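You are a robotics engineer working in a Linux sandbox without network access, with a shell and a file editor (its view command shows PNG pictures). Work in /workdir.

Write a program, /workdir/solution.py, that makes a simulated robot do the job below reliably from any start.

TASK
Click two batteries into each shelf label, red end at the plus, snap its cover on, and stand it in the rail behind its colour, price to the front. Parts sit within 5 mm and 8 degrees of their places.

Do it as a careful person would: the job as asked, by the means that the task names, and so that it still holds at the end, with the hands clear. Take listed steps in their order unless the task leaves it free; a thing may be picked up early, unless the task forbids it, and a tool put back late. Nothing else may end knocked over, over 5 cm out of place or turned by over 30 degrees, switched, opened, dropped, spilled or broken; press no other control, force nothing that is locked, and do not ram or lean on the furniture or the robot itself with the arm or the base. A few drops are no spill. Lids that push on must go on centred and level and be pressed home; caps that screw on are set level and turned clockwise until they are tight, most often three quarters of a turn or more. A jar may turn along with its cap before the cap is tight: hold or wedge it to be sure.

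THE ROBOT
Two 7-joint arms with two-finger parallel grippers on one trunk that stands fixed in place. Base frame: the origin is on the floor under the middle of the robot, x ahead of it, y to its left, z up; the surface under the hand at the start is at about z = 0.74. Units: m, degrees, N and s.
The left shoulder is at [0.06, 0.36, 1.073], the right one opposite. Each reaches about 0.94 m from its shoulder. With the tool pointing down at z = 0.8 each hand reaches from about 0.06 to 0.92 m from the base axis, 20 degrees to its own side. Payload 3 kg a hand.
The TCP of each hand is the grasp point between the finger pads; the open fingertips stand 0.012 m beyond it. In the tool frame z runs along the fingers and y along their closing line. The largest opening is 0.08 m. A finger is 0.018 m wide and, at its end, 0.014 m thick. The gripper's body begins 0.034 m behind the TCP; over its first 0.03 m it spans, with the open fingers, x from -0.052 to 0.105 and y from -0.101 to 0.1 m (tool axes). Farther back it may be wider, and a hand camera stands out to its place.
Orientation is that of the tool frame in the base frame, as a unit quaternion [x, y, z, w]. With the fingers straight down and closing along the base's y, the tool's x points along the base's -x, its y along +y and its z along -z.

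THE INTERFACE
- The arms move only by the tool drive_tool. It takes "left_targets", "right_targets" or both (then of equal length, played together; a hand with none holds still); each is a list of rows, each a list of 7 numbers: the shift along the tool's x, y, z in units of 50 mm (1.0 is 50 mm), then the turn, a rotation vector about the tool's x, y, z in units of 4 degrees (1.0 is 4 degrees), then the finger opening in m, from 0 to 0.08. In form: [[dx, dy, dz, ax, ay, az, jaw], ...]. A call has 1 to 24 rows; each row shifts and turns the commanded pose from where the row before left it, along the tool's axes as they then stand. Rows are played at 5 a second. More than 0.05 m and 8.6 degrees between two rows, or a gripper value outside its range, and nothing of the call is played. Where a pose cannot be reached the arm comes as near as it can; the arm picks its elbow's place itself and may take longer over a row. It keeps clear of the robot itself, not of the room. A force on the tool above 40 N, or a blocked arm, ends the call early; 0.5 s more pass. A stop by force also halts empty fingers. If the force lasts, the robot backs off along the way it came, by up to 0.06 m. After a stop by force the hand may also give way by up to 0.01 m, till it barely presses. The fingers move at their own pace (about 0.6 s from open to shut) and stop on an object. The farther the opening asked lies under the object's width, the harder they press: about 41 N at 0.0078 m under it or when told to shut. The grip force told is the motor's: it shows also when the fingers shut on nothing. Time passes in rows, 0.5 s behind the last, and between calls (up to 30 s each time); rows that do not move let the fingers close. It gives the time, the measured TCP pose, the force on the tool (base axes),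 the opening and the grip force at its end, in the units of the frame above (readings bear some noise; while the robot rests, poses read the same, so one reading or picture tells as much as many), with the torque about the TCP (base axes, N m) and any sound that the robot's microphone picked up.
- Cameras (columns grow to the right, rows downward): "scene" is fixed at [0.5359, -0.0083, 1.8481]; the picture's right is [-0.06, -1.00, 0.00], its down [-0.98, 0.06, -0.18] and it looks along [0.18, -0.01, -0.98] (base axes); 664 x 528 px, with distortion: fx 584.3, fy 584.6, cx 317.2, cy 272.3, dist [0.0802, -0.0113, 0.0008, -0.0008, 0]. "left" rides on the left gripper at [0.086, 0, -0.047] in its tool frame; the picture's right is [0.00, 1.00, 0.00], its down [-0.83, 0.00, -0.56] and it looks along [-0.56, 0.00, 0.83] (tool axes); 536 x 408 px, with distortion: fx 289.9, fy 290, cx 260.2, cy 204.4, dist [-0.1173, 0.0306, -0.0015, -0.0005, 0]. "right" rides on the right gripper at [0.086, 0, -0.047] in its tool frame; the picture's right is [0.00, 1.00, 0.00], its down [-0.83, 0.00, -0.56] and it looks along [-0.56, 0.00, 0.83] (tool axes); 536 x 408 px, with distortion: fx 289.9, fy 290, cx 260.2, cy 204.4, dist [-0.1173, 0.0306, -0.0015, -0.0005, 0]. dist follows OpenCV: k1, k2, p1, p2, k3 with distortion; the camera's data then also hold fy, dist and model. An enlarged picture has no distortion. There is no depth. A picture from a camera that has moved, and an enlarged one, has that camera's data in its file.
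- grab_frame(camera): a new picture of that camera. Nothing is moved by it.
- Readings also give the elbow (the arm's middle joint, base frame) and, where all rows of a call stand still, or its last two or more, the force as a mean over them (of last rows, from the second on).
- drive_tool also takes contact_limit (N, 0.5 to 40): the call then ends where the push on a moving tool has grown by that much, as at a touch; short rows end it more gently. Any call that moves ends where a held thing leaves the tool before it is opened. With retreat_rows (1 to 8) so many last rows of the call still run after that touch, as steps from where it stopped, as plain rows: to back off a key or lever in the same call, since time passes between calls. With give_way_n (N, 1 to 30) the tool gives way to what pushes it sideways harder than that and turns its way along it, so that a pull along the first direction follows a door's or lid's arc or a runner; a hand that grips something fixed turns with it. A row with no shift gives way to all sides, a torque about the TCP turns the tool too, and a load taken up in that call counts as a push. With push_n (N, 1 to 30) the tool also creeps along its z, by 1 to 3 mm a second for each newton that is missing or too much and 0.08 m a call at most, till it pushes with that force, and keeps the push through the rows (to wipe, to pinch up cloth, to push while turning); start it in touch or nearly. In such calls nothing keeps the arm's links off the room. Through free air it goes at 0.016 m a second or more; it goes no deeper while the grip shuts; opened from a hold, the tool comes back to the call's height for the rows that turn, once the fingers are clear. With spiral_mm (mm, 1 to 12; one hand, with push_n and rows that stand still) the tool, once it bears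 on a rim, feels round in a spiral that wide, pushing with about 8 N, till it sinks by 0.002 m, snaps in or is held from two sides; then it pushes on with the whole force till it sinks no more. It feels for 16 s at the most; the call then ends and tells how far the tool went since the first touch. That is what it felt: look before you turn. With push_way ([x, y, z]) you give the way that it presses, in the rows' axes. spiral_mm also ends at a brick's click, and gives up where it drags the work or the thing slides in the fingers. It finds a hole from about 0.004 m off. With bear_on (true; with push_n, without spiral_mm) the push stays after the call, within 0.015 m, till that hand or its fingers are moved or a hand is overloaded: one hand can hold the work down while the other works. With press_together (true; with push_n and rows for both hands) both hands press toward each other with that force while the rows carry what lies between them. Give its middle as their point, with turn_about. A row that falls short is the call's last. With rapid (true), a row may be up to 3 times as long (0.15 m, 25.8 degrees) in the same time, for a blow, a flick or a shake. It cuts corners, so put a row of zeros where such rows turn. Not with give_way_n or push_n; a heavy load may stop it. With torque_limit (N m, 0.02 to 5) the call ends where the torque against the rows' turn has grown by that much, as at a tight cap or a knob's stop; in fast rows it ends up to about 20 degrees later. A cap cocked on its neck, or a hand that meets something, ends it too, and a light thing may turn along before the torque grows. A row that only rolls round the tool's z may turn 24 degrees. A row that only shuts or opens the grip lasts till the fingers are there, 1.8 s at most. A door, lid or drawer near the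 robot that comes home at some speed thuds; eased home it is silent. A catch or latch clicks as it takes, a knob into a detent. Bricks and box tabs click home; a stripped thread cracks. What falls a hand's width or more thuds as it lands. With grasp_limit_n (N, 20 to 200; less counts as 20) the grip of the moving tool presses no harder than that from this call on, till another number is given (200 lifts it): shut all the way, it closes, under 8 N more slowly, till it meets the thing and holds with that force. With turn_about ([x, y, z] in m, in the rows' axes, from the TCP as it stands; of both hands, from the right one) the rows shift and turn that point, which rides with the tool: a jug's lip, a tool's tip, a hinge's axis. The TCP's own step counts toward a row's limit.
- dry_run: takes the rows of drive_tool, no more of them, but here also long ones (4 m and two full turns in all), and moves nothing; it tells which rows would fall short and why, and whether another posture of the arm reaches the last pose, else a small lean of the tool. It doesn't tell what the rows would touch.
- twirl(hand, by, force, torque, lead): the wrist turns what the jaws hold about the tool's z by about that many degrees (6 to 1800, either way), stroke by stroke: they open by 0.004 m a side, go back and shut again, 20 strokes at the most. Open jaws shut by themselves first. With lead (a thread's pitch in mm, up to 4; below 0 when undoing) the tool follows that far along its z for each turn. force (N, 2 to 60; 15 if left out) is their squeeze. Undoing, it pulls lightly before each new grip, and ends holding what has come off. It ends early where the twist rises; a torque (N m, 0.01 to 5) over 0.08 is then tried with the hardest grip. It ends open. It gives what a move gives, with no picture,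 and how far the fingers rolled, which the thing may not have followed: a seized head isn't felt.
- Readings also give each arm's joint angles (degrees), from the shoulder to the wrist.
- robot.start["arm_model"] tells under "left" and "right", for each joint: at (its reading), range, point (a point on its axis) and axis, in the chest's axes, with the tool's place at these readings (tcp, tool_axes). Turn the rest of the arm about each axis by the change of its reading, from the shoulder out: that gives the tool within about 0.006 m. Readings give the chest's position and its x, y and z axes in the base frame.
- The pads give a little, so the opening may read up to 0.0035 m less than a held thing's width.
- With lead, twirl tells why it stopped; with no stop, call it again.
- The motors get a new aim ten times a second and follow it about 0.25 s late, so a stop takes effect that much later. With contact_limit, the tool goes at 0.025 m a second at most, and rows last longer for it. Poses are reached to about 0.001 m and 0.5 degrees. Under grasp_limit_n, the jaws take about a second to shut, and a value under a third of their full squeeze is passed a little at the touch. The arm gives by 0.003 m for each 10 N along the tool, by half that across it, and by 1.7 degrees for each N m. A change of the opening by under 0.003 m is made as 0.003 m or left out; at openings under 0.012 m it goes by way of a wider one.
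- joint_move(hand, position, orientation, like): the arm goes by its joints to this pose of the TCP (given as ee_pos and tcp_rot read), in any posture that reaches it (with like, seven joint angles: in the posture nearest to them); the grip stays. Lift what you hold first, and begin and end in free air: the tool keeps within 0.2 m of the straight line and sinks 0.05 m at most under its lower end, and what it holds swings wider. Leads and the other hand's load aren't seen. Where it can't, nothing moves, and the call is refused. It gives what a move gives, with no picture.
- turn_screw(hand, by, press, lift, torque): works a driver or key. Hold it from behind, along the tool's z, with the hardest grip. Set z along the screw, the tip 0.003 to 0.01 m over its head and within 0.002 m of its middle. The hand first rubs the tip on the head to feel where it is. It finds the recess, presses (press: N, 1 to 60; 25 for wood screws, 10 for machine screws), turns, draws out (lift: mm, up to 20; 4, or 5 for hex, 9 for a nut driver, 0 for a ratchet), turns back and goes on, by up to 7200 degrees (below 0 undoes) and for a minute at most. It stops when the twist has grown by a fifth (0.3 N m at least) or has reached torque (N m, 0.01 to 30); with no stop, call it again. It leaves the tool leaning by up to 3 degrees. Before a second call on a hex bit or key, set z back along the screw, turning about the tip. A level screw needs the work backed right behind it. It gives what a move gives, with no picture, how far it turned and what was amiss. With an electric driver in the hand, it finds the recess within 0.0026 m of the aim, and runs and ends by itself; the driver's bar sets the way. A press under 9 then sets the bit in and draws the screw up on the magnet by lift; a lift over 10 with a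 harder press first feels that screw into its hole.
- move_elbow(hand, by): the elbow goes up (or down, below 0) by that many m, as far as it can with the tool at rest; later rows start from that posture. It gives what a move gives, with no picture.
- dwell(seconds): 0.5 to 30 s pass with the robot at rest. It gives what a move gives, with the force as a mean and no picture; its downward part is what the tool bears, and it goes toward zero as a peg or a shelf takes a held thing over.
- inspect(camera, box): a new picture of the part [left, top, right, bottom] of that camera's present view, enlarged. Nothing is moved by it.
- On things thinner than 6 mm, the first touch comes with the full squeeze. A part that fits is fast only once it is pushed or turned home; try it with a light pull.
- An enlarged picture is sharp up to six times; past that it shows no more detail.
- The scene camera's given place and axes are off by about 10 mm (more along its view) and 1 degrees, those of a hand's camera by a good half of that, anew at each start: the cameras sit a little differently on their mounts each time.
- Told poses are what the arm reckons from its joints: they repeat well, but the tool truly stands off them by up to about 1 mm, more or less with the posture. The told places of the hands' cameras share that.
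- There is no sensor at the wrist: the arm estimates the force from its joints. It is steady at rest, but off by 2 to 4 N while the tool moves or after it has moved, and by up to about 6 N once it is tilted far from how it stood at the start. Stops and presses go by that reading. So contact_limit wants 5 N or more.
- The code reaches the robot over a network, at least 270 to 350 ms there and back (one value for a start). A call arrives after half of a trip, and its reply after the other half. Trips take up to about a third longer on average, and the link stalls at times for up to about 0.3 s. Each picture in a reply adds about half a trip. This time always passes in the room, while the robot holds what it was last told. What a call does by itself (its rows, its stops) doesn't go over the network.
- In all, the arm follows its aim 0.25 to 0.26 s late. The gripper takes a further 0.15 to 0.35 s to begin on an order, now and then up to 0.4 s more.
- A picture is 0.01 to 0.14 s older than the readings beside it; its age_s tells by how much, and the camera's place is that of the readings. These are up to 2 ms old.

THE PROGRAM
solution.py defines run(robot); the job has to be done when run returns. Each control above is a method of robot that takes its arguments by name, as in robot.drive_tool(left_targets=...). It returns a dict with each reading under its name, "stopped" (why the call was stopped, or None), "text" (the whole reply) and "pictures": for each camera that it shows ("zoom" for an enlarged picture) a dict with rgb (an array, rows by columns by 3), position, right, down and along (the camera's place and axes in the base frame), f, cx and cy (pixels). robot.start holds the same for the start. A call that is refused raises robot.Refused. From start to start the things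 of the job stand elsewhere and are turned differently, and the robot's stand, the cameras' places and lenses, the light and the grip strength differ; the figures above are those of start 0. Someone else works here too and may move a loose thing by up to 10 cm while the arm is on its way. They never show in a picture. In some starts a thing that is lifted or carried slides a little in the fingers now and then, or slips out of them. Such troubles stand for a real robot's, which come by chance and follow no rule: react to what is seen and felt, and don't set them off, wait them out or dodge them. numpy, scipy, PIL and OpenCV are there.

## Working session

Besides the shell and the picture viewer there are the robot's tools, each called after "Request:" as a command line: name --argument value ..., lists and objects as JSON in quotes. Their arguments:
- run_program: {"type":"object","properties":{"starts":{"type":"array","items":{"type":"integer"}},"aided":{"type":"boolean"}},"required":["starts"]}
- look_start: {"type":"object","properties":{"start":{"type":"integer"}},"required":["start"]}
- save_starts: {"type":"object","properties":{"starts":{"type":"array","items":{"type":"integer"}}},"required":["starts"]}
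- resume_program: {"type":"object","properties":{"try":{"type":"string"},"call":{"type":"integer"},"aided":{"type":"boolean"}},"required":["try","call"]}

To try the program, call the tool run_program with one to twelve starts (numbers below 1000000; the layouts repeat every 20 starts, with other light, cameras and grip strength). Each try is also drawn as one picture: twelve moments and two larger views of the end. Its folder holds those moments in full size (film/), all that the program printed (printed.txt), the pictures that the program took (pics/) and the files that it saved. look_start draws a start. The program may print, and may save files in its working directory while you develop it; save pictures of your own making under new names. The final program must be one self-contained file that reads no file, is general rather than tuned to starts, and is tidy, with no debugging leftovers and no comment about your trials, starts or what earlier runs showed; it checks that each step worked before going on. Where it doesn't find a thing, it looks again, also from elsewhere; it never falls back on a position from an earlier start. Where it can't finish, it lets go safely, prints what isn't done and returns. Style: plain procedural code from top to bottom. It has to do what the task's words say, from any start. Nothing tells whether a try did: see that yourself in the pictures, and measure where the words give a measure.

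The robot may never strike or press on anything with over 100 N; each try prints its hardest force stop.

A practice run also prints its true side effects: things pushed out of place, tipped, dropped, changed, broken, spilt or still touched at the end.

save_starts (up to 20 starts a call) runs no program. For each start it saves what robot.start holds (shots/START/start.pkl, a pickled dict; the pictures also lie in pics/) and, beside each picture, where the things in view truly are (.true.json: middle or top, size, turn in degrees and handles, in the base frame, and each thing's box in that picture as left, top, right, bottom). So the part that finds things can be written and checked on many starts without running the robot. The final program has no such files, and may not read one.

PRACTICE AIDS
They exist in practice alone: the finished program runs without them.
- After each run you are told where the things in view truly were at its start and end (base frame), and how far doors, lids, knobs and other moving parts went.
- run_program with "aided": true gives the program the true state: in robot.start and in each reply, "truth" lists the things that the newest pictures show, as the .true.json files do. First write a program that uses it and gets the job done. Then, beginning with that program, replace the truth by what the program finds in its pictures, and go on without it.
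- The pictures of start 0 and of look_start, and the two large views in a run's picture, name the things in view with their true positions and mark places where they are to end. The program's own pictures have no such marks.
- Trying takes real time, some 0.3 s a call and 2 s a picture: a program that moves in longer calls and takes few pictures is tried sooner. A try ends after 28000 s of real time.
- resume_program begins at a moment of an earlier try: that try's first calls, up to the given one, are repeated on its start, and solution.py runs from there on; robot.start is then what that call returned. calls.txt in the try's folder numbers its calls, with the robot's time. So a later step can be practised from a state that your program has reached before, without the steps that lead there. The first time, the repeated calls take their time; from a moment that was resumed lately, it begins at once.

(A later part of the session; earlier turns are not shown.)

```bash
cd /workdir/dev; wc -l src/*; cat build.sh; cat src/00_head.py src/10_models.py
```

```text
  164 src/00_head.py
  119 src/10_models.py
  197 src/20_vision.py
  115 src/30_motion.py
  232 src/40_scene.py
  325 src/50_steps.py
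 1152 total
#!/bin/sh
cd /workdir
if [ "$1" = final ]; then cat dev/src/*.py > solution.py; else cat dev/src/*.py dev/hooks.py > solution.py; fi
python3 -m py_compile solution.py && wc -l solution.py
"""Put batteries and covers on three shelf labels and stand them in the rail.

Parts are found by fitting small edge models to the hand cameras' pictures.
A label is laid where both arms reach it; the left hand brings its batteries
and the right hand its cover. The left hand then passes it to the right hand,
which stands it in the pocket behind the tag of its colour.

Lengths are in metres, angles in degrees, and poses are 4 x 4 matrices.
"""
import cv2
import numpy as np
from numpy.linalg import inv, norm
from scipy.optimize import least_squares
from scipy.spatial.transform import Rotation

COLOURS = ("pink", "yellow", "teal")
TONES = COLOURS + ("red", "blue", "grey", "green")

# A label's frame lies in the middle of its price face: x runs to the bare
# tongue, y to the plus marks and z out of the battery side.
PLATE = (0.076, 0.059, 0.008)
BAYS = (-0.0185, 0.0025)
COVER = (0.0537, 0.0586, 0.014)
COVER_X = -0.008
BATTERY_LENGTH = 0.044
BATTERY_RADIUS = 0.00525
RED_LENGTH = 0.0125
BATTERY_REST = 0.0058     # a battery lies this far over its seat before it clicks
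COVER_REST = 0.0015       # the same for a cover
CRADLE_AXIS = 0.0132      # heights over the board
TAG_HEIGHT = 0.0125
POCKET_DEPTH = 0.015
POCKET_X = 0.026          # from the middle of a tag to the middle of its pocket
BOARD_TOP = 0.748         # first guess, from the given table height
FINGERTIP = 0.012         # from the TCP to the end of the fingers
GAPE = 0.008              # the fingers open this much wider than what they take
RELEASE = 0.005           # and this much to let it go
SQUEEZE = 20              # newtons; the cover's walls are thin
FOUND = 0.65              # the share of a model's edges that has to show in a picture


class Record:
    """A bundle of named values."""

    def __init__(self, **fields):
        self.__dict__.update(fields)


class Setback(Exception):
    """A step did not work out; the scene has to be looked at again."""


S = Record()              # the robot, its hands and what is known of the scene


# ------------------------------------------------------------------ geometry

def frame(x=0.0, y=0.0, z=0.0, yaw=0.0, pitch=0.0, roll=0.0):
    pose = np.eye(4)
    pose[:3, :3] = Rotation.from_euler("ZYX", [yaw, pitch, roll], degrees=True).as_matrix()
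    pose[:3, 3] = x, y, z
    return pose


def pointing(x=0.0, y=0.0, z=0.0, spin=0.0, lean=0.0):
    """A tool pose with the fingers down; a lean lowers the camera, which is at -x for no spin."""
    return frame(x, y, z, yaw=spin, pitch=180 - lean)


def nudge(step):
    """The pose of a shift and a rotation vector (radians)."""
    pose = np.eye(4)
    pose[:3, :3] = cv2.Rodrigues(np.array(step[3:], float))[0]
    pose[:3, 3] = step[:3]
    return pose


def difference(first, second):
    """The step that leads from one pose to another, in the axes of the first."""
    between = inv(first) @ second
    return np.r_[between[:3, 3], Rotation.from_matrix(between[:3, :3]).as_rotvec()]


def alike(first, second, shift, turn):
    step = difference(first, second)
    return norm(step[:3]) < shift and np.degrees(norm(step[3:])) < turn


def carry(pose, points):
    return np.asarray(points) @ pose[:3, :3].T + pose[:3, 3]


def unit(vectors):
    return vectors / np.maximum(norm(vectors, axis=-1, keepdims=True), 1e-12)


def wrap(angle):
    return (angle + 180.0) % 360.0 - 180.0


def heading(vector):
    return np.degrees(np.arctan2(vector[1], vector[0]))


def gap(first, second):
    """How far apart two poses are, seen from above."""
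    return norm(first[:2, 3] - second[:2, 3])


def box(xs, ys, zs):
    """A box as its pose and half sizes."""
    spans = np.array([xs, ys, zs], float)
    return frame(*spans.mean(axis=1)), np.abs(spans[:, 1] - spans[:, 0]) / 2


def moved(boxes, pose):
    return [(pose @ place, half) for place, half in boxes]


def grown(boxes, margin):
    return [(place, half + margin) for place, half in boxes]


def clearance(boxes, others):
    """The narrowest gap between two sets of boxes; below 0 they overlap."""
    places = np.array([place for place, _ in others])
    halves = np.array([half for _, half in others])
    narrowest = np.inf
    for place, half in boxes:
        offsets = places[:, :3, 3] - place[:3, 3]
        turns = np.abs(place[:3, :3].T @ places[:, :3, :3])
        mine = np.abs(offsets @ place[:3, :3]) - half - np.einsum("nij,nj->ni", turns, halves)
        theirs = np.abs(np.einsum("ni,nij->nj", offsets, places[:, :3, :3])) - halves - half @ turns
        narrowest = min(narrowest, np.c_[mine, theirs].max(axis=1).min())
    return narrowest


def hidden(points, eye, boxes):
    """Which points have one of the boxes between them and the eye."""
    result = np.zeros(len(points), bool)
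    for place, half in boxes:
        start = (points - place[:3, 3]) @ place[:3, :3]
        ray = (eye - points) @ place[:3, :3] + 1e-12
        near, far = (-half - start) / ray, (half - start) / ray
        enter = np.maximum(np.minimum(near, far).max(axis=1), 0.0)
        result |= enter < np.minimum(np.maximum(near, far).min(axis=1), 1.0)
    return result


def finger_boxes(opening):
    boxes = []
    for side in (-1, 1):
        for half_x, ys, zs in ((0.009, (0.0, 0.014), (-0.007, FINGERTIP)),
                               (0.0095, (0.008, 0.021), (-0.015, -0.007)),
                               (0.0105, (0.012, 0.026), (-0.040, -0.015))):
            boxes.append(box((-half_x, half_x), side * (opening / 2 + np.array(ys)), zs))
    return boxes


def palm_boxes():
    return [box((-0.025, 0.025), (-0.101, 0.101), (-0.09, -0.034)),
            box((-0.052, 0.105), (-0.025, 0.025), (-0.08, -0.034))]


# -------------------------------------------------------------------- models
# A model has boxes, which hide things, and points along its edges. An edge
# point shows when its "front" face looks at the camera and its "back" face
# looks away; its tone then lies on the inner side of the edge only.

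EDGE = np.dtype([(name, float, 3) for name in ("point", "along", "out", "front", "back")]
                + [("tone", int), ("rounding", float)])


def edge(start, end, out, front, back, tone):
    start, end = np.array(start, float), np.array(end, float)
    count = max(1, int(norm(end - start) / 0.0025))
    points = np.zeros(count, EDGE)
    points["point"] = start + np.outer(np.arange(1, count + 1) / (count + 1), end - start)
    points["along"], points["out"] = unit(end - start), unit(np.array(out, float))
    points["front"], points["back"], points["tone"] = front, back, TONES.index(tone)
    return points


def rectangle(xs, ys):
    return np.array([(xs[0], ys[0]), (xs[1], ys[0]), (xs[1], ys[1]), (xs[0], ys[1])])


def prism(outline, low, high, tone):
    """The edges of a convex solid of one tone; its outline runs anticlockwise."""
    following = np.roll(outline, -1, axis=0)
    sides = unit(np.cross(np.c_[following - outline, np.zeros(len(outline))], (0, 0, 1)))
    up = np.array([0.0, 0.0, 1.0])
    edges = []
    for a, b, side, next_side in zip(outline, following, sides, np.roll(sides, -1, axis=0)):
        for start, end, other in (((*a, high), (*b, high), up), ((*a, low), (*b, low), -up),
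                                  ((*b, low), (*b, high), next_side)):
            edges += [edge(start, end, side + other, side, other, tone),
                      edge(start, end, side + other, other, side, tone)]
    return Record(edges=np.concatenate(edges), boxes=[])


def patch(xs, ys, z, tone, facing=1, hole=False):
    """A printed rectangle of this tone, or a hole in a face of this tone."""
    outline = rectangle(xs, ys)
    normal = np.array([0, 0, facing])
    edges = [edge((*a, z), (*b, z), np.cross((*(b - a), 0), (0, 0, -1 if hole else 1)),
                  normal, -normal, tone)
             for a, b in zip(outline, np.roll(outline, -1, axis=0))]
    return Record(edges=np.concatenate(edges), boxes=[])


def placed(model, pose):
    edges = model.edges.copy()
    edges["point"] = carry(pose, edges["point"])
    for name in ("along", "out", "front", "back"):
        edges[name] = edges[name] @ pose[:3, :3].T
    return Record(edges=edges, boxes=moved(model.boxes, pose))


def joined(models, boxes=()):
    return Record(edges=np.concatenate([model.edges for model in models]),
                  boxes=[each for model in models for each in model.boxes] + list(boxes))


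def slab(size, tone, rounding):
    x, y, top = size[0] / 2 - rounding, size[1] / 2 - rounding, size[2] - rounding
    model = prism(rectangle((-x, x), (-y, y)), rounding, top, tone)
    model.edges["rounding"] = rounding
    model.boxes = grown([box((-x, x), (-y, y), (rounding, top))], 0.6 * rounding)
    return model


def cover_model():
    return slab(COVER, "grey", 0.0005)


def battery_model():
    """The frame lies in the battery's middle, with x towards the red end."""
    angles = np.radians(np.arange(0, 360, 18))
    ring = 1.004 * BATTERY_RADIUS * np.c_[np.cos(angles), np.sin(angles)]
    end = BATTERY_LENGTH / 2
    core = [box((-0.0036, 0.0036), (-0.0036, 0.0036), (0.0002 - end, end - 0.0002))]
    return placed(joined([prism(ring, -end, end - RED_LENGTH, "blue"),
                          prism(ring, end - RED_LENGTH, end, "red")],
                         core + moved(core, frame(yaw=45))), frame(pitch=90))


def battery_seat(bay):
    return frame(BAYS[bay], 0, PLATE[2] + BATTERY_RADIUS, yaw=90)


def cover_seat():
    return frame(COVER_X, 0, PLATE[2])


def label_model(colour, filled=(), covered=False):
    top = PLATE[2]
    parts = [slab(PLATE, colour, 0.0015),
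             patch((-0.033, 0.021), (-0.0246, 0.0246), 0, colour, facing=-1, hole=True)]
    if covered:
        return joined(parts + [placed(cover_model(), cover_seat())])
    ribs = [box((-0.0325, 0.0165), (side * 0.023, side * 0.027), (top, 0.015))
            for side in (-1, 1)]
    for bay, x in enumerate(BAYS):
        ribs += [box((x + side * 0.0055, x + side * 0.009), (y - 0.003, y + 0.003), (top, 0.0145))
                 for side in (-1, 1) for y in (-0.0155, 0.0155)]
        if bay in filled:
            parts.append(placed(battery_model(), battery_seat(bay)))
        else:
            strip = (x - 0.004, x + 0.004)
            parts += [patch(strip, (-0.021, 0.021), top, colour, hole=True),
                      patch(strip, (0.008, 0.021), top, "red")]
    return joined(parts, grown(ribs, 0.0004))


def tag_model(colour):
    """The frame lies in the middle of a rail's tag, with x towards its pocket."""
    xs, ys = (-0.010, 0.010), (-0.032, 0.032)
    rail = [box((-0.014, 0.066), (-0.055, 0.055), (-TAG_HEIGHT, -0.001)),
            box((POCKET_X - 0.009, POCKET_X + 0.009), (-0.036, 0.036), (-0.001, POCKET_DEPTH))]
    return joined([patch(xs, ys, 0, colour), patch(xs, ys, 0, "grey", hole=True)], rail)
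```

```bash
cd /workdir/dev; cat src/20_vision.py src/30_motion.py
```

```text
# -------------------------------------------------------------------- vision

def ramp(values, low, high):
    return np.clip((values - low) / (high - low), 0.0, 1.0)


def tone_maps(rgb):
    """For each pixel, how well it fits each of TONES, from 0 to 1."""
    hue = cv2.cvtColor(rgb, cv2.COLOR_RGB2HSV)[..., 0]
    peak = rgb.max(axis=2) + 6
    strength = (peak - 6 - rgb.min(axis=2)) / peak
    greenness = (rgb[..., 1] - (rgb[..., 0] + rgb[..., 2]) / 2) / peak

    def band(middle, half, weakest):
        inside = 1 - ramp(np.abs(wrap(hue - middle)), half - 3, half + 3)
        return inside * ramp(strength, weakest - 0.05, weakest + 0.05)

    grey = (1 - ramp(greenness, 0.08, 0.14)) * (1 - ramp(strength, 0.25, 0.35))
    red = band(3, 15, 0.47)
    return np.dstack([band(327, 34, 0.22) * (1 - red), band(55, 15, 0.48), band(189, 16, 0.34),
                      red, band(228, 22, 0.40), grey,
                      band(138, 35, 0.13) * ramp(greenness, 0.08, 0.14)])


def white_balance(rgb):
    """Channel gains that give the green board its usual tint, if it is in view."""
    smooth = cv2.GaussianBlur(rgb.astype(np.float32), (0, 0), 1.5)
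    board = smooth[tone_maps(smooth)[..., TONES.index("green")] > 0.8]
    if len(board) < 2000:
        return np.ones(3, np.float32)
    tint = np.median(board, axis=0)
    return (np.array([0.735, 1.0, 0.87]) * tint[1] / tint).astype(np.float32)


def camera_pose(picture):
    pose = frame(*picture["position"])
    axes = np.array([picture["right"], picture["down"], picture["along"]]).T
    pose[:3, :3] = Rotation.from_matrix(axes).as_matrix()
    return pose


def make_view(picture, camera, gains, blockers=()):
    rgb = cv2.GaussianBlur(picture["rgb"].astype(np.float32), (0, 0), 0.8) * gains
    return Record(rgb=rgb, tones=tone_maps(rgb), camera=camera, blockers=list(blockers),
                  f=picture["f"], centre=np.array([picture["cx"], picture["cy"]]),
                  dist=np.array(picture.get("dist", (0, 0))[:2]))


def project(view, points):
    local = (points - view.camera[:3, 3]) @ view.camera[:3, :3]
    flat = local[..., :2] / np.maximum(local[..., 2:], 1e-4)
    spread = np.minimum((flat ** 2).sum(axis=-1, keepdims=True), 2.0)
    return flat * (1 + view.dist[0] * spread + view.dist[1] * spread ** 2) * view.f + view.centre


def in_picture(view, pixels, margin=0):
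    size = np.array(view.rgb.shape[1::-1])
    return ((pixels >= margin) & (pixels <= size - 1 - margin)).all(axis=-1)


def tones_at(view, pixels, tone=slice(None)):
    columns = np.clip(np.rint(pixels[..., 0]), 0, view.rgb.shape[1] - 1).astype(int)
    rows = np.clip(np.rint(pixels[..., 1]), 0, view.rgb.shape[0] - 1).astype(int)
    return view.tones[rows, columns, tone]


def top_view(view, xs, ys, z):
    """The tone maps on a level grid; what the camera does not see is zero."""
    points = np.stack(np.meshgrid(xs, ys, [z], indexing="ij"), axis=-1).reshape(-1, 3)
    pixels = project(view, points)
    seen = in_picture(view, pixels)
    seen[seen] = ~hidden(points[seen], view.camera[:3, 3], view.blockers)
    return (tones_at(view, pixels) * seen[:, None]).reshape(len(xs), len(ys), -1)


def showing_edges(camera, blockers, model, pose):
    """The edge points that show, with their outward directions across the line of sight."""
    eye = carry(inv(pose), camera[:3, 3])
    sight = eye - model.edges["point"]
    edges = model.edges[((sight * model.edges["front"]).sum(axis=1) > 0)
                        & ((sight * model.edges["back"]).sum(axis=1) < 0)]
    across = unit(np.cross(eye - edges["point"], edges["along"]))
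    across *= np.sign((across * edges["out"]).sum(axis=1, keepdims=True))
    edges["point"] += across * edges["rounding"][:, None]
    seen = ~hidden(edges["point"], eye, model.boxes + moved(blockers, inv(pose)))
    return edges[seen], across[seen] @ pose[:3, :3].T


def match_edges(view, model, pose, reach):
    """Look for each edge point in the picture, up to reach from where it should be."""
    edges, across = showing_edges(view.camera, view.blockers, model, pose)
    points = carry(pose, edges["point"])
    pixels = project(view, points)
    inside = in_picture(view, pixels, 6)
    edges, across, points, pixels = edges[inside], across[inside], points[inside], pixels[inside]
    if len(edges) < 8:
        return None
    normals = unit(across @ view.camera[:3, :2])
    scale = view.f / np.median((points - view.camera[:3, 3]) @ view.camera[:3, 2])
    width, span = int(np.clip(0.001 * scale, 3, 7)), int(max(2, reach * scale))

    steps = np.arange(-span - width, span + width) + 0.5
    line = pixels[:, None] + steps[None, :, None] * normals[:, None]
    sums = np.cumsum(np.pad(tones_at(view, line, edges["tone"][:, None]), ((0, 0), (1, 0))), axis=1)
    contrast = (2 * sums[:, width:-width] - sums[:, :-2 * width] - sums[:, 2 * width:]) / width
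    best = (contrast * (1 - 0.3 * np.linspace(-1, 1, 2 * span + 1) ** 2)).argmax(axis=1)
    found = contrast[np.arange(len(best)), best] > 0.3

    # The edge lies where the colour is halfway between those of its two sides.
    offsets = (best - span).astype(float)
    for _ in range(2):
        line = pixels[:, None] + (offsets[:, None] + np.linspace(-width, width, 13))[..., None] * normals[:, None]
        colours = cv2.remap(view.rgb, line.astype(np.float32), None, cv2.INTER_LINEAR,
                            borderMode=cv2.BORDER_REPLICATE)
        inner, outer = colours[:, :3].mean(axis=1), colours[:, -3:].mean(axis=1)
        share = ((colours.mean(axis=1) - outer) * (inner - outer)).sum(axis=1)
        share /= ((inner - outer) ** 2).sum(axis=1) + 1e-6
        offsets += np.clip((share - 0.5) * 2 * width * 13 / 12, -width / 3, width / 3)
    return Record(points=edges["point"], normals=normals, found=found,
                  pixels=pixels + offsets[:, None] * normals, noise=max(0.6, 0.00025 * scale))


def misfit(view, match, pose):
    """How far each matched point lies from its edge, in units of the noise."""
    errors = project(view, carry(pose, match.points)) - match.pixels
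    return (errors * match.normals).sum(axis=1) / match.noise


def softened(errors):
    """Errors for a least squares fit in which outliers count little."""
    return np.sign(errors) * np.sqrt(np.log1p(errors ** 2))


def fit(view, model, guess, shifts, turns, reach=0.004):
    """Fit a model near a guess that is sure to within these shifts and turns (its own axes).

    Returns the pose and the share of its edge points that agree with the picture.
    """
    spread = np.maximum(np.r_[shifts, np.radians(turns)], 1e-6)
    step = np.zeros(6)
    for reach_now in (reach, reach / 2, 0.0015, 0.001):
        match = match_edges(view, model, guess @ nudge(step * spread), reach_now)
        if match is None or match.found.sum() < 8:
            return guess, 0.0
        slack = max(1.0, reach_now / 0.0015)

        def errors(trial):
            off = misfit(view, match, guess @ nudge(trial * spread))[match.found]
            return np.r_[0.5 * softened(off / slack), trial]

        step = least_squares(errors, step, method="lm", xtol=1e-4, ftol=1e-4).x
    pose = guess @ nudge(step * spread)
    return pose, agreement(view, model, pose)


def surest(fits):
    """Of several poses, each with its share, the one that agrees best."""
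    return max(fits, key=lambda found: found[1], default=(None, 0.0))


def agreement(view, model, pose):
    """The share of edge points that are where they should be; up to half may be out of sight."""
    match = match_edges(view, model, pose, 0.001)
    if match is None:
        return 0.0
    good = match.found & (np.abs(misfit(view, match, pose)) < 2.5)
    return good.sum() / max(len(good), len(showing_edges(view.camera, [], model, pose)[0]) / 2)


def search(view, thing, rest, middle, radius):
    """The two best poses of a thing that lies near middle as rest says, turned any of its ways."""
    cell, margin = 0.0015, 50
    reach = int(radius / cell)
    grid = cell * np.arange(-reach - margin, reach + margin + 1)
    eye, level = view.camera[:3, 3], S.board_top + 0.008
    tones = cv2.GaussianBlur(top_view(view, middle[0] + grid, middle[1] + grid, level), (0, 0), 0.8)
    windows = np.lib.stride_tricks.sliding_window_view(tones, (2 * reach + 1,) * 2, axis=(0, 1))
    yaws = np.arange(-thing.turn, thing.turn, 6)
    scores = np.zeros((len(yaws), 2 * reach + 1, 2 * reach + 1))
    for score, yaw in zip(scores, yaws):
        pose = frame(*middle[:2], S.board_top, yaw) @ rest
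        edges, across = showing_edges(view.camera, [], thing.model, pose)
        for sign in (1, -1):
            rays = carry(pose, edges["point"]) - sign * 0.0022 * across - eye
            spots = eye[:2] + rays[:, :2] * (level - eye[2]) / rays[:, 2:] - middle[:2]
            cells = np.clip(np.rint(spots / cell).astype(int) + margin, 0, 2 * margin)
            score += sign * windows[cells[:, 0], cells[:, 1], edges["tone"]].mean(axis=0)
    poses = []
    while len(poses) < 2 and scores.max() > 0.25:
        turn, row, column = np.unravel_index(scores.argmax(), scores.shape)
        poses.append(frame(middle[0] + (row - reach) * cell, middle[1] + (column - reach) * cell,
                           S.board_top, yaws[turn]) @ rest)
        similar = np.abs(wrap(yaws - yaws[turn])) < 25
        scores[similar, max(0, row - 8):row + 9, max(0, column - 8):column + 9] = 0
    return poses



# -------------------------------------------------------------------- motion

def note(reply):
    """Keep the readings of a reply, and tell whether its call was stopped."""
    for hand in S.hands:
        hand.pose = frame(*reply[hand.name + "_ee_pos"])
        hand.pose[:3, :3] = Rotation.from_quat(reply[hand.name + "_tcp_rot"]).as_matrix()
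        hand.width = reply[hand.name + "_gripper_width"]
        hand.push = reply[hand.name + "_wrist_force"][2]
        hand.joints = np.array(reply[hand.name + "_joint angles"])
    S.snapped |= "snap" in reply.get("text", "")
    return bool(reply.get("stopped"))


def bearing(hand, pose):
    """A tool's lean (a level rotation vector), its spin, and the wrist's twist from its middle."""
    axis = np.cross((0, 0, -1), pose[:3, 2])
    lean = unit(axis) * np.arctan2(norm(axis), -pose[2, 2])
    middle = heading(pose[:3, 3] - hand.shoulder) - 45 * hand.side
    twist = wrap(heading(-cv2.Rodrigues(-lean)[0] @ pose[:3, 0]) - middle)
    return lean, middle + twist, twist


def ease(hand, pose):
    """How easily the arm takes a pose: 1 and more is comfortable, below 0 is out of reach."""
    stretch = norm(carry(pose, (0, 0, -0.21)) - hand.shoulder)
    return min((0.805 - stretch) / 0.04, (150 - abs(bearing(hand, pose)[2])) / 25)


def rows_between(hand, start, goal, stride):
    """Rows along a straight line, turning the way that stays inside the wrist's range."""
    first, last = (np.r_[pose[:3, 3], lean, spin] for pose in (start, goal)
                   for lean, spin, _ in [bearing(hand, pose)])
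    span = last - first
    count = int(max(norm(span[:3]) / stride, (np.degrees(norm(span[3:6])) + abs(span[6])) / 8)) + 1
    poses = [nudge(each[:6]) @ pointing(spin=each[6]) for each in np.linspace(first, last, count + 1)]
    steps = [difference(*pair) for pair in zip(poses, poses[1:])]
    return [np.r_[step[:3] / 0.05, np.degrees(step[3:]) / 4, hand.opening].tolist() for step in steps]


def drive(hand, goals, stride=0.04, rest=False, **options):
    """Go through these poses, and tell whether the arm was stopped on the way.

    The rows start from the measured pose, so each call takes out the error of the last.
    """
    rows = []
    for start, goal in zip([hand.pose] + goals, goals):
        if not alike(start, goal, 1e-6, 1e-3):
            rows += rows_between(hand, start, goal, stride)
    rows += [[0, 0, 0, 0, 0, 0, hand.opening]] * (2 if rest else 0)
    hand.parked = False
    for first in range(0, len(rows), 24):
        if note(S.robot.drive_tool(**{hand.name + "_targets": rows[first:first + 24]}, **options)):
            return True
    return False


def move(hand, *goals, stride=0.04, rest=False):
    if drive(hand, list(goals), stride, rest):
        raise Setback(f"the {hand.name} arm was stopped on its way")
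    if not alike(hand.pose, goals[-1], 0.015, 6):
        raise Setback(f"the {hand.name} arm did not get where it should")


def raised(pose, height):
    """A pose lifted to at least this height over the board."""
    return frame(z=max(0.0, S.board_top + height - pose[2, 3])) @ pose


def travel(hand, goal):
    """Go to a pose over the lying things, and over upright labels near the way."""
    way = np.linspace(hand.pose[:2, 3], goal[:2, 3], 20)
    high = any(norm(way - label.pose[:2, 3], axis=1).min() < 0.11
               for label in S.labels if upright(label) and label is not hand.load)
    height = 0.135 if high else 0.067
    move(hand, raised(hand.pose, height), raised(goal, height), goal,
         stride=0.025 if hand.load else 0.045, rest=True)


def feel_to(hand, goal, way=(0, 0, -1), distance=0.025):
    """Close in on a pose along this way, gently; tells how far short a touch has ended it."""
    way = np.array(way, float)
    before = frame(*-distance * way) @ goal
    for _ in range(3):
        if not alike(hand.pose, before, 0.0015, 0.8):
            move(hand, before, stride=0.02)
    for short, stride in ((0.008, 0.005), (0.002, 0.0025), (0.0, 0.0025)):
        if drive(hand, [frame(*-short * way) @ goal], stride, contact_limit=8):
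            break
    return (goal[:3, 3] - hand.pose[:3, 3]) @ way


def grip(hand, opening):
    hand.opening = min(opening, 0.08)
    note(S.robot.drive_tool(**{hand.name + "_targets": [[0, 0, 0, 0, 0, 0, hand.opening]]},
                            grasp_limit_n=SQUEEZE))


def park(hand):
    """Take a hand out of the way, and its arm back to an ordinary posture."""
    if hand.parked:
        return
    goal = pointing(0.42, 0.43 * hand.side, S.board_top + 0.24)
    move(hand, raised(hand.pose, 0.135), goal)
    if np.abs(hand.joints - hand.first_joints)[[2, 4]].max() > 30:
        note(S.robot.joint_move(hand=hand.name, position=goal[:3, 3].tolist(),
                                orientation=Rotation.from_matrix(goal[:3, :3]).as_quat().tolist(),
                                like=hand.first_joints.tolist()))
    hand.parked = True


def make_room_for(hand):
    park(S.left if hand is S.right else S.right)
```

```bash
cd /workdir/dev; cat src/40_scene.py
```

```text
# --------------------------------------------------------------------- scene
# A thing has a pose, a model, the ways it can lie on the board ("rests") and
# the ways to take it from above ("grasps", each with the width it has there).

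def new_battery(pose=None):
    return Record(name="battery", tone="blue", pose=pose, model=battery_model(),
                  rests=[frame(z=CRADLE_AXIS), frame(z=BATTERY_RADIUS)],
                  grasps=[(frame(roll=roll) @ pointing(z=0.0096, spin=spin), 2 * BATTERY_RADIUS)
                          for roll in (0, 8, -8) for spin in (0, 180)])


def new_cover(pose=None):
    return Record(name="cover", tone="grey", pose=pose, model=cover_model(), rests=[frame()],
                  grasps=[(pointing(z=0.016, spin=spin), COVER[1 if spin % 180 == 0 else 0])
                          for spin in (0, 180, 90, 270)])


def new_label(colour):
    tag = Record(name=f"{colour} tag", tone=colour, pose=None, model=tag_model(colour),
                 rests=[frame(z=TAG_HEIGHT)])
    return Record(name=f"{colour} label", tone=colour, pose=None, model=label_model(colour),
                  rests=[frame()], tag=tag, filled=[], covered=False, done=False,
                  grasps=[(pointing(x, 0, 0.0143, spin), PLATE[1])
                          for x in (0.003, -0.012, 0.018) for spin in (180, 0)])


def standing_pose(label):
    return label.tag.pose @ frame(POCKET_X - PLATE[2] / 2, 0, PLATE[0] / 2 - 0.0005, pitch=90)


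def upright(label):
    return label.pose is not None and label.pose[2, 0] < -0.8


def known_things():
    things = S.labels + [label.tag for label in S.labels] + S.batteries + S.covers
    return [thing for thing in things if thing.pose is not None]


def obstacles(*ignored):
    return S.cradles + [each for thing in known_things() if thing not in ignored
                        for each in moved(thing.model.boxes, thing.pose)]


def look(hand, *things):
    """A view from a hand's camera; it is enlarged round the given things, if there are any."""
    if hand.load:
        hand.load.pose = hand.pose @ hand.hold
    camera = hand.pose @ hand.mount
    if things:
        points = np.vstack([carry(thing.pose, thing.model.edges["point"]) for thing in things])
        pixels = project(Record(**{**vars(hand.whole), "camera": camera}), points)
        size = np.array(hand.whole.rgb.shape[1::-1])
        low = np.clip(pixels.min(axis=0) - 35, 0, size - 100)
        high = np.clip(pixels.max(axis=0) + 35, low + 100, size)
        reply = S.robot.inspect(camera=hand.name, box=[int(each) for each in (*low, *high)])
        picture = reply["pictures"]["zoom"]
    else:
        picture = S.robot.grab_frame(camera=hand.name)["pictures"][hand.name]
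    if hand.gains is None:
        hand.gains = white_balance(picture["rgb"])
    view = make_view(picture, camera, hand.gains,
                     grown(moved(finger_boxes(hand.width), hand.pose), 0.0015))
    view.hand, view.tool = hand, hand.pose
    return view


def past(view, boxes):
    """The same view, knowing that these boxes hide what is behind them."""
    return Record(**{**vars(view), "blockers": view.blockers + grown(boxes, 0.001)})


def measure(views, thing, guess):
    """Fit a thing near a guess. It is taken to lie on the board, unless it clearly does not."""
    tilt = 6 if len(views) > 1 else 1
    pose, share = fit(views, thing.model, guess, (0.01, 0.01, 0.006),
                      (0 if thing.name == "battery" else tilt, tilt, 8))
    best = pose, share, share
    for rest in thing.rests:
        eye, level = views[-1].camera[:3, 3], S.board_top + rest[2, 3]
        spot = eye + (pose[:3, 3] - eye) * (eye[2] - level) / (eye[2] - pose[2, 3])
        lying = frame(*spot[:2], S.board_top, heading(pose[:3, 0])) @ rest
        if alike(pose, lying, 0.003 if len(views) > 1 else 0.012, 10):
            lying, lying_share = fit(views, thing.model, lying, (0.005, 0.005, 0), (0, 0, 5), 0.002)
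            best = max(best, (lying, lying_share, lying_share + 0.15), key=lambda each: each[2])
    return best[:2]


def locate(views, thing, middle, radius):
    """The best pose of a thing that lies near middle, turned any way, and its agreement."""
    fits = [measure(views, thing, pose) for rest in thing.rests
            for pose in search(views[-1], thing.model, rest, middle, radius, 2)]
    return max(fits, key=lambda found: found[1], default=(None, 0.0))


def sight(views, thing):
    """Measure a thing that should be about where it was seen last."""
    near = [each for other in known_things() if other is not thing and gap(other.pose, thing.pose) < 0.1
            for each in moved(other.model.boxes, other.pose)]
    views = [past(view, near) for view in views]
    pose, share = measure(views, thing, thing.pose)
    if share < 0.8:
        pose, share = max((pose, share), locate(views, thing, thing.pose[:3, 3], 0.03),
                          key=lambda found: found[1])
    if share < FOUND:
        raise Setback(f"the {thing.name} is not where it was")
    thing.pose = pose


def find_board(views):
    """The board's outline, from the largest green area in these views."""
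    xs, ys = np.arange(0.2, 1.1, 0.005), np.arange(-0.95, 0.95, 0.005)
    green = np.max([top_view(view, xs, ys, S.board_top)[..., TONES.index("green")]
                    for view in views], axis=0)
    mask = cv2.morphologyEx((green > 0.6).astype(np.uint8), cv2.MORPH_OPEN, np.ones((3, 3)))
    count, regions = cv2.connectedComponents(cv2.dilate(mask, np.ones((21, 21))))
    if count < 2:
        raise Setback("the board is not in sight")
    rows, columns = np.nonzero(mask & (regions == np.bincount(regions[mask > 0]).argmax()))
    S.board = np.array([np.percentile(xs[rows], (0.3, 99.7)), np.percentile(ys[columns], (0.2, 99.8))])


def blobs(view, tone, width):
    """The middles of patches of a tone that are at least this wide, on and round the board."""
    cell, rim, own = 0.002, 0.0 if tone == "grey" else 0.03, view.camera[1, 3]
    xs = np.arange(S.board[0, 0] - rim, S.board[0, 1] + rim, cell)
    ys = np.arange(own - 0.22, own + 0.22, cell)
    mask = top_view(view, xs, ys, S.board_top + 0.01)[..., TONES.index(tone)] > 0.5
    mask &= (ys > S.board[1, 0] - rim) & (ys < S.board[1, 1] + rim)
    mask = cv2.morphologyEx(np.pad(mask, 4).astype(np.uint8), cv2.MORPH_CLOSE, np.ones((3, 3)))
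    depth = cv2.GaussianBlur(cv2.distanceTransform(mask, cv2.DIST_L2, 3), (0, 0), 1.0)[4:-4, 4:-4].copy()
    middles = []
    while depth.max() * cell > width / 2 and len(middles) < 12:
        row, column = np.unravel_index(depth.argmax(), depth.shape)
        middles.append(np.array([xs[row], ys[column]]))
        cv2.circle(depth, (int(column), int(row)), int((0.02 + width) / cell), 0, -1)
    return [middle for middle in middles if abs(middle[1] - own) < 0.15]


def detect(views, thing, width, radius, taken=()):
    """The poses at which such a thing shows, away from the taken boxes; the surest comes first."""
    found = []
    for view in views:
        for middle in blobs(view, thing.tone, width):
            spot = [(frame(*middle, S.board_top + 0.01), np.full(3, 0.004))]
            if not (taken and clearance(spot, taken) < 0) and not any(
                    share > 0.85 and norm(pose[:2, 3] - middle) < radius for pose, share in found):
                found.append(locate([view], thing, middle, radius))
    poses = []
    for pose, share in sorted(found, key=lambda each: -each[1]):
        if share > FOUND and all(gap(pose, other) > width + 0.005 for other in poses):
            poses.append(pose)
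    return poses


def read_rail(views):
    """Find the tags; the labels that stand behind them go with them."""
    for label in S.labels:
        for pose in detect(views, label.tag, 0.008, 0.03)[:1]:
            label.tag.pose = pose @ frame(yaw=0 if pose[0, 0] > 0 else 180)
        if label.done:
            label.pose = standing_pose(label)


def read_scene(views):
    """Find the rail, the labels and the loose parts in the views of a survey."""
    for view in views:
        view.camera = view.tool @ view.hand.mount
    read_rail(views)
    for label in S.labels:
        if not label.done and label is not S.right.load:
            label.pose = next(iter(detect(views, label, 0.008, 0.04)), None)
    S.batteries, S.covers = [], []
    bare = [label for label in S.labels if not label.covered]
    S.covers = [new_cover(pose) for pose in detect(views, new_cover(), 0.03, 0.025, obstacles(*bare))]
    seated = [label.pose @ battery_seat(bay) for label in bare if label.pose is not None
              for bay in label.filled]
    S.batteries = [new_battery(pose) for pose in detect(views, new_battery(), 0.004, 0.02)
                   if all(gap(pose, seat) > 0.008 for seat in seated)]


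def survey(round_number):
    """Look along the whole board from above; each round has other places to look from."""
    back, aside, spin = ((0.10, 0.0, 0), (0.06, 0.04, 15), (0.13, -0.04, -15))[round_number % 3]
    x, y = S.board.mean(axis=1)
    views = []
    for hand, offset in ((S.left, 0.33), (S.left, 0.11), (S.right, -0.11), (S.right, -0.33)):
        make_room_for(hand)
        hand.opening = 0.08
        travel(hand, pointing(x - back, y + offset + aside, S.board_top + 0.2, spin))
        views.append(look(hand))
    return views


def calibrate(hand):
    """Find how the camera sits on the hand, from pictures of a label taken from several sides."""
    labels = [label for label in S.labels if label.pose is not None]
    if not labels:
        raise Setback("no label is in sight")
    label = min(labels, key=lambda each: norm(each.pose[:3, 3] - hand.shoulder))
    way = label.pose[:3, 3] - hand.shoulder
    outward = frame(*label.pose[:3, 3], yaw=heading(way),
                    pitch=np.interp(norm(way[:2]), (0.5, 0.78), (14, -16)))
    make_room_for(hand)
    sightings = []
    for spin, lean, distance in ((0, 0, 0.17), (0, -18, 0.085), (0, 18, 0.09), (80, 0, 0.07), (-80, 0, 0.07)):
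        travel(hand, outward @ frame(pitch=-lean) @ pointing(z=distance, spin=spin))
        view = look(hand, label)
        guesses = search(view, label.model, frame(), label.pose[:3, 3], 0.03, 2)
        pose, share = max((fit([view], label.model, guess, (0.01,) * 3, (2, 2, 8)) for guess in guesses),
                          key=lambda found: found[1], default=(None, 0.0))
        if share < FOUND:
            raise Setback(f"the {label.name} is not where it was")
        sightings.append((view, match_edges(view, label.model, pose, 0.001)))

    def errors(steps):
        off = [steps[:3] / 0.02, steps[3:6] / 0.05]
        for view, match in sightings:
            view.camera = view.tool @ hand.mount @ nudge(steps[:6])
            off.append(softened(misfit(view, match, pose @ nudge(steps[6:]))[match.found]))
        return np.concatenate(off)

    steps = least_squares(errors, np.zeros(12), x_scale=0.001).x
    errors(steps)
    label.pose = pose @ nudge(steps[6:])
    if min(agreement(view, label.model, label.pose) for view, _ in sightings) < 0.45:
        raise Setback(f"the {label.name} has moved between two pictures")
    hand.mount = hand.mount @ nudge(steps[:6])
    hand.level = label.pose[2, 3]
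    S.board_top = np.mean([each.level for each in S.hands if each.level])
```

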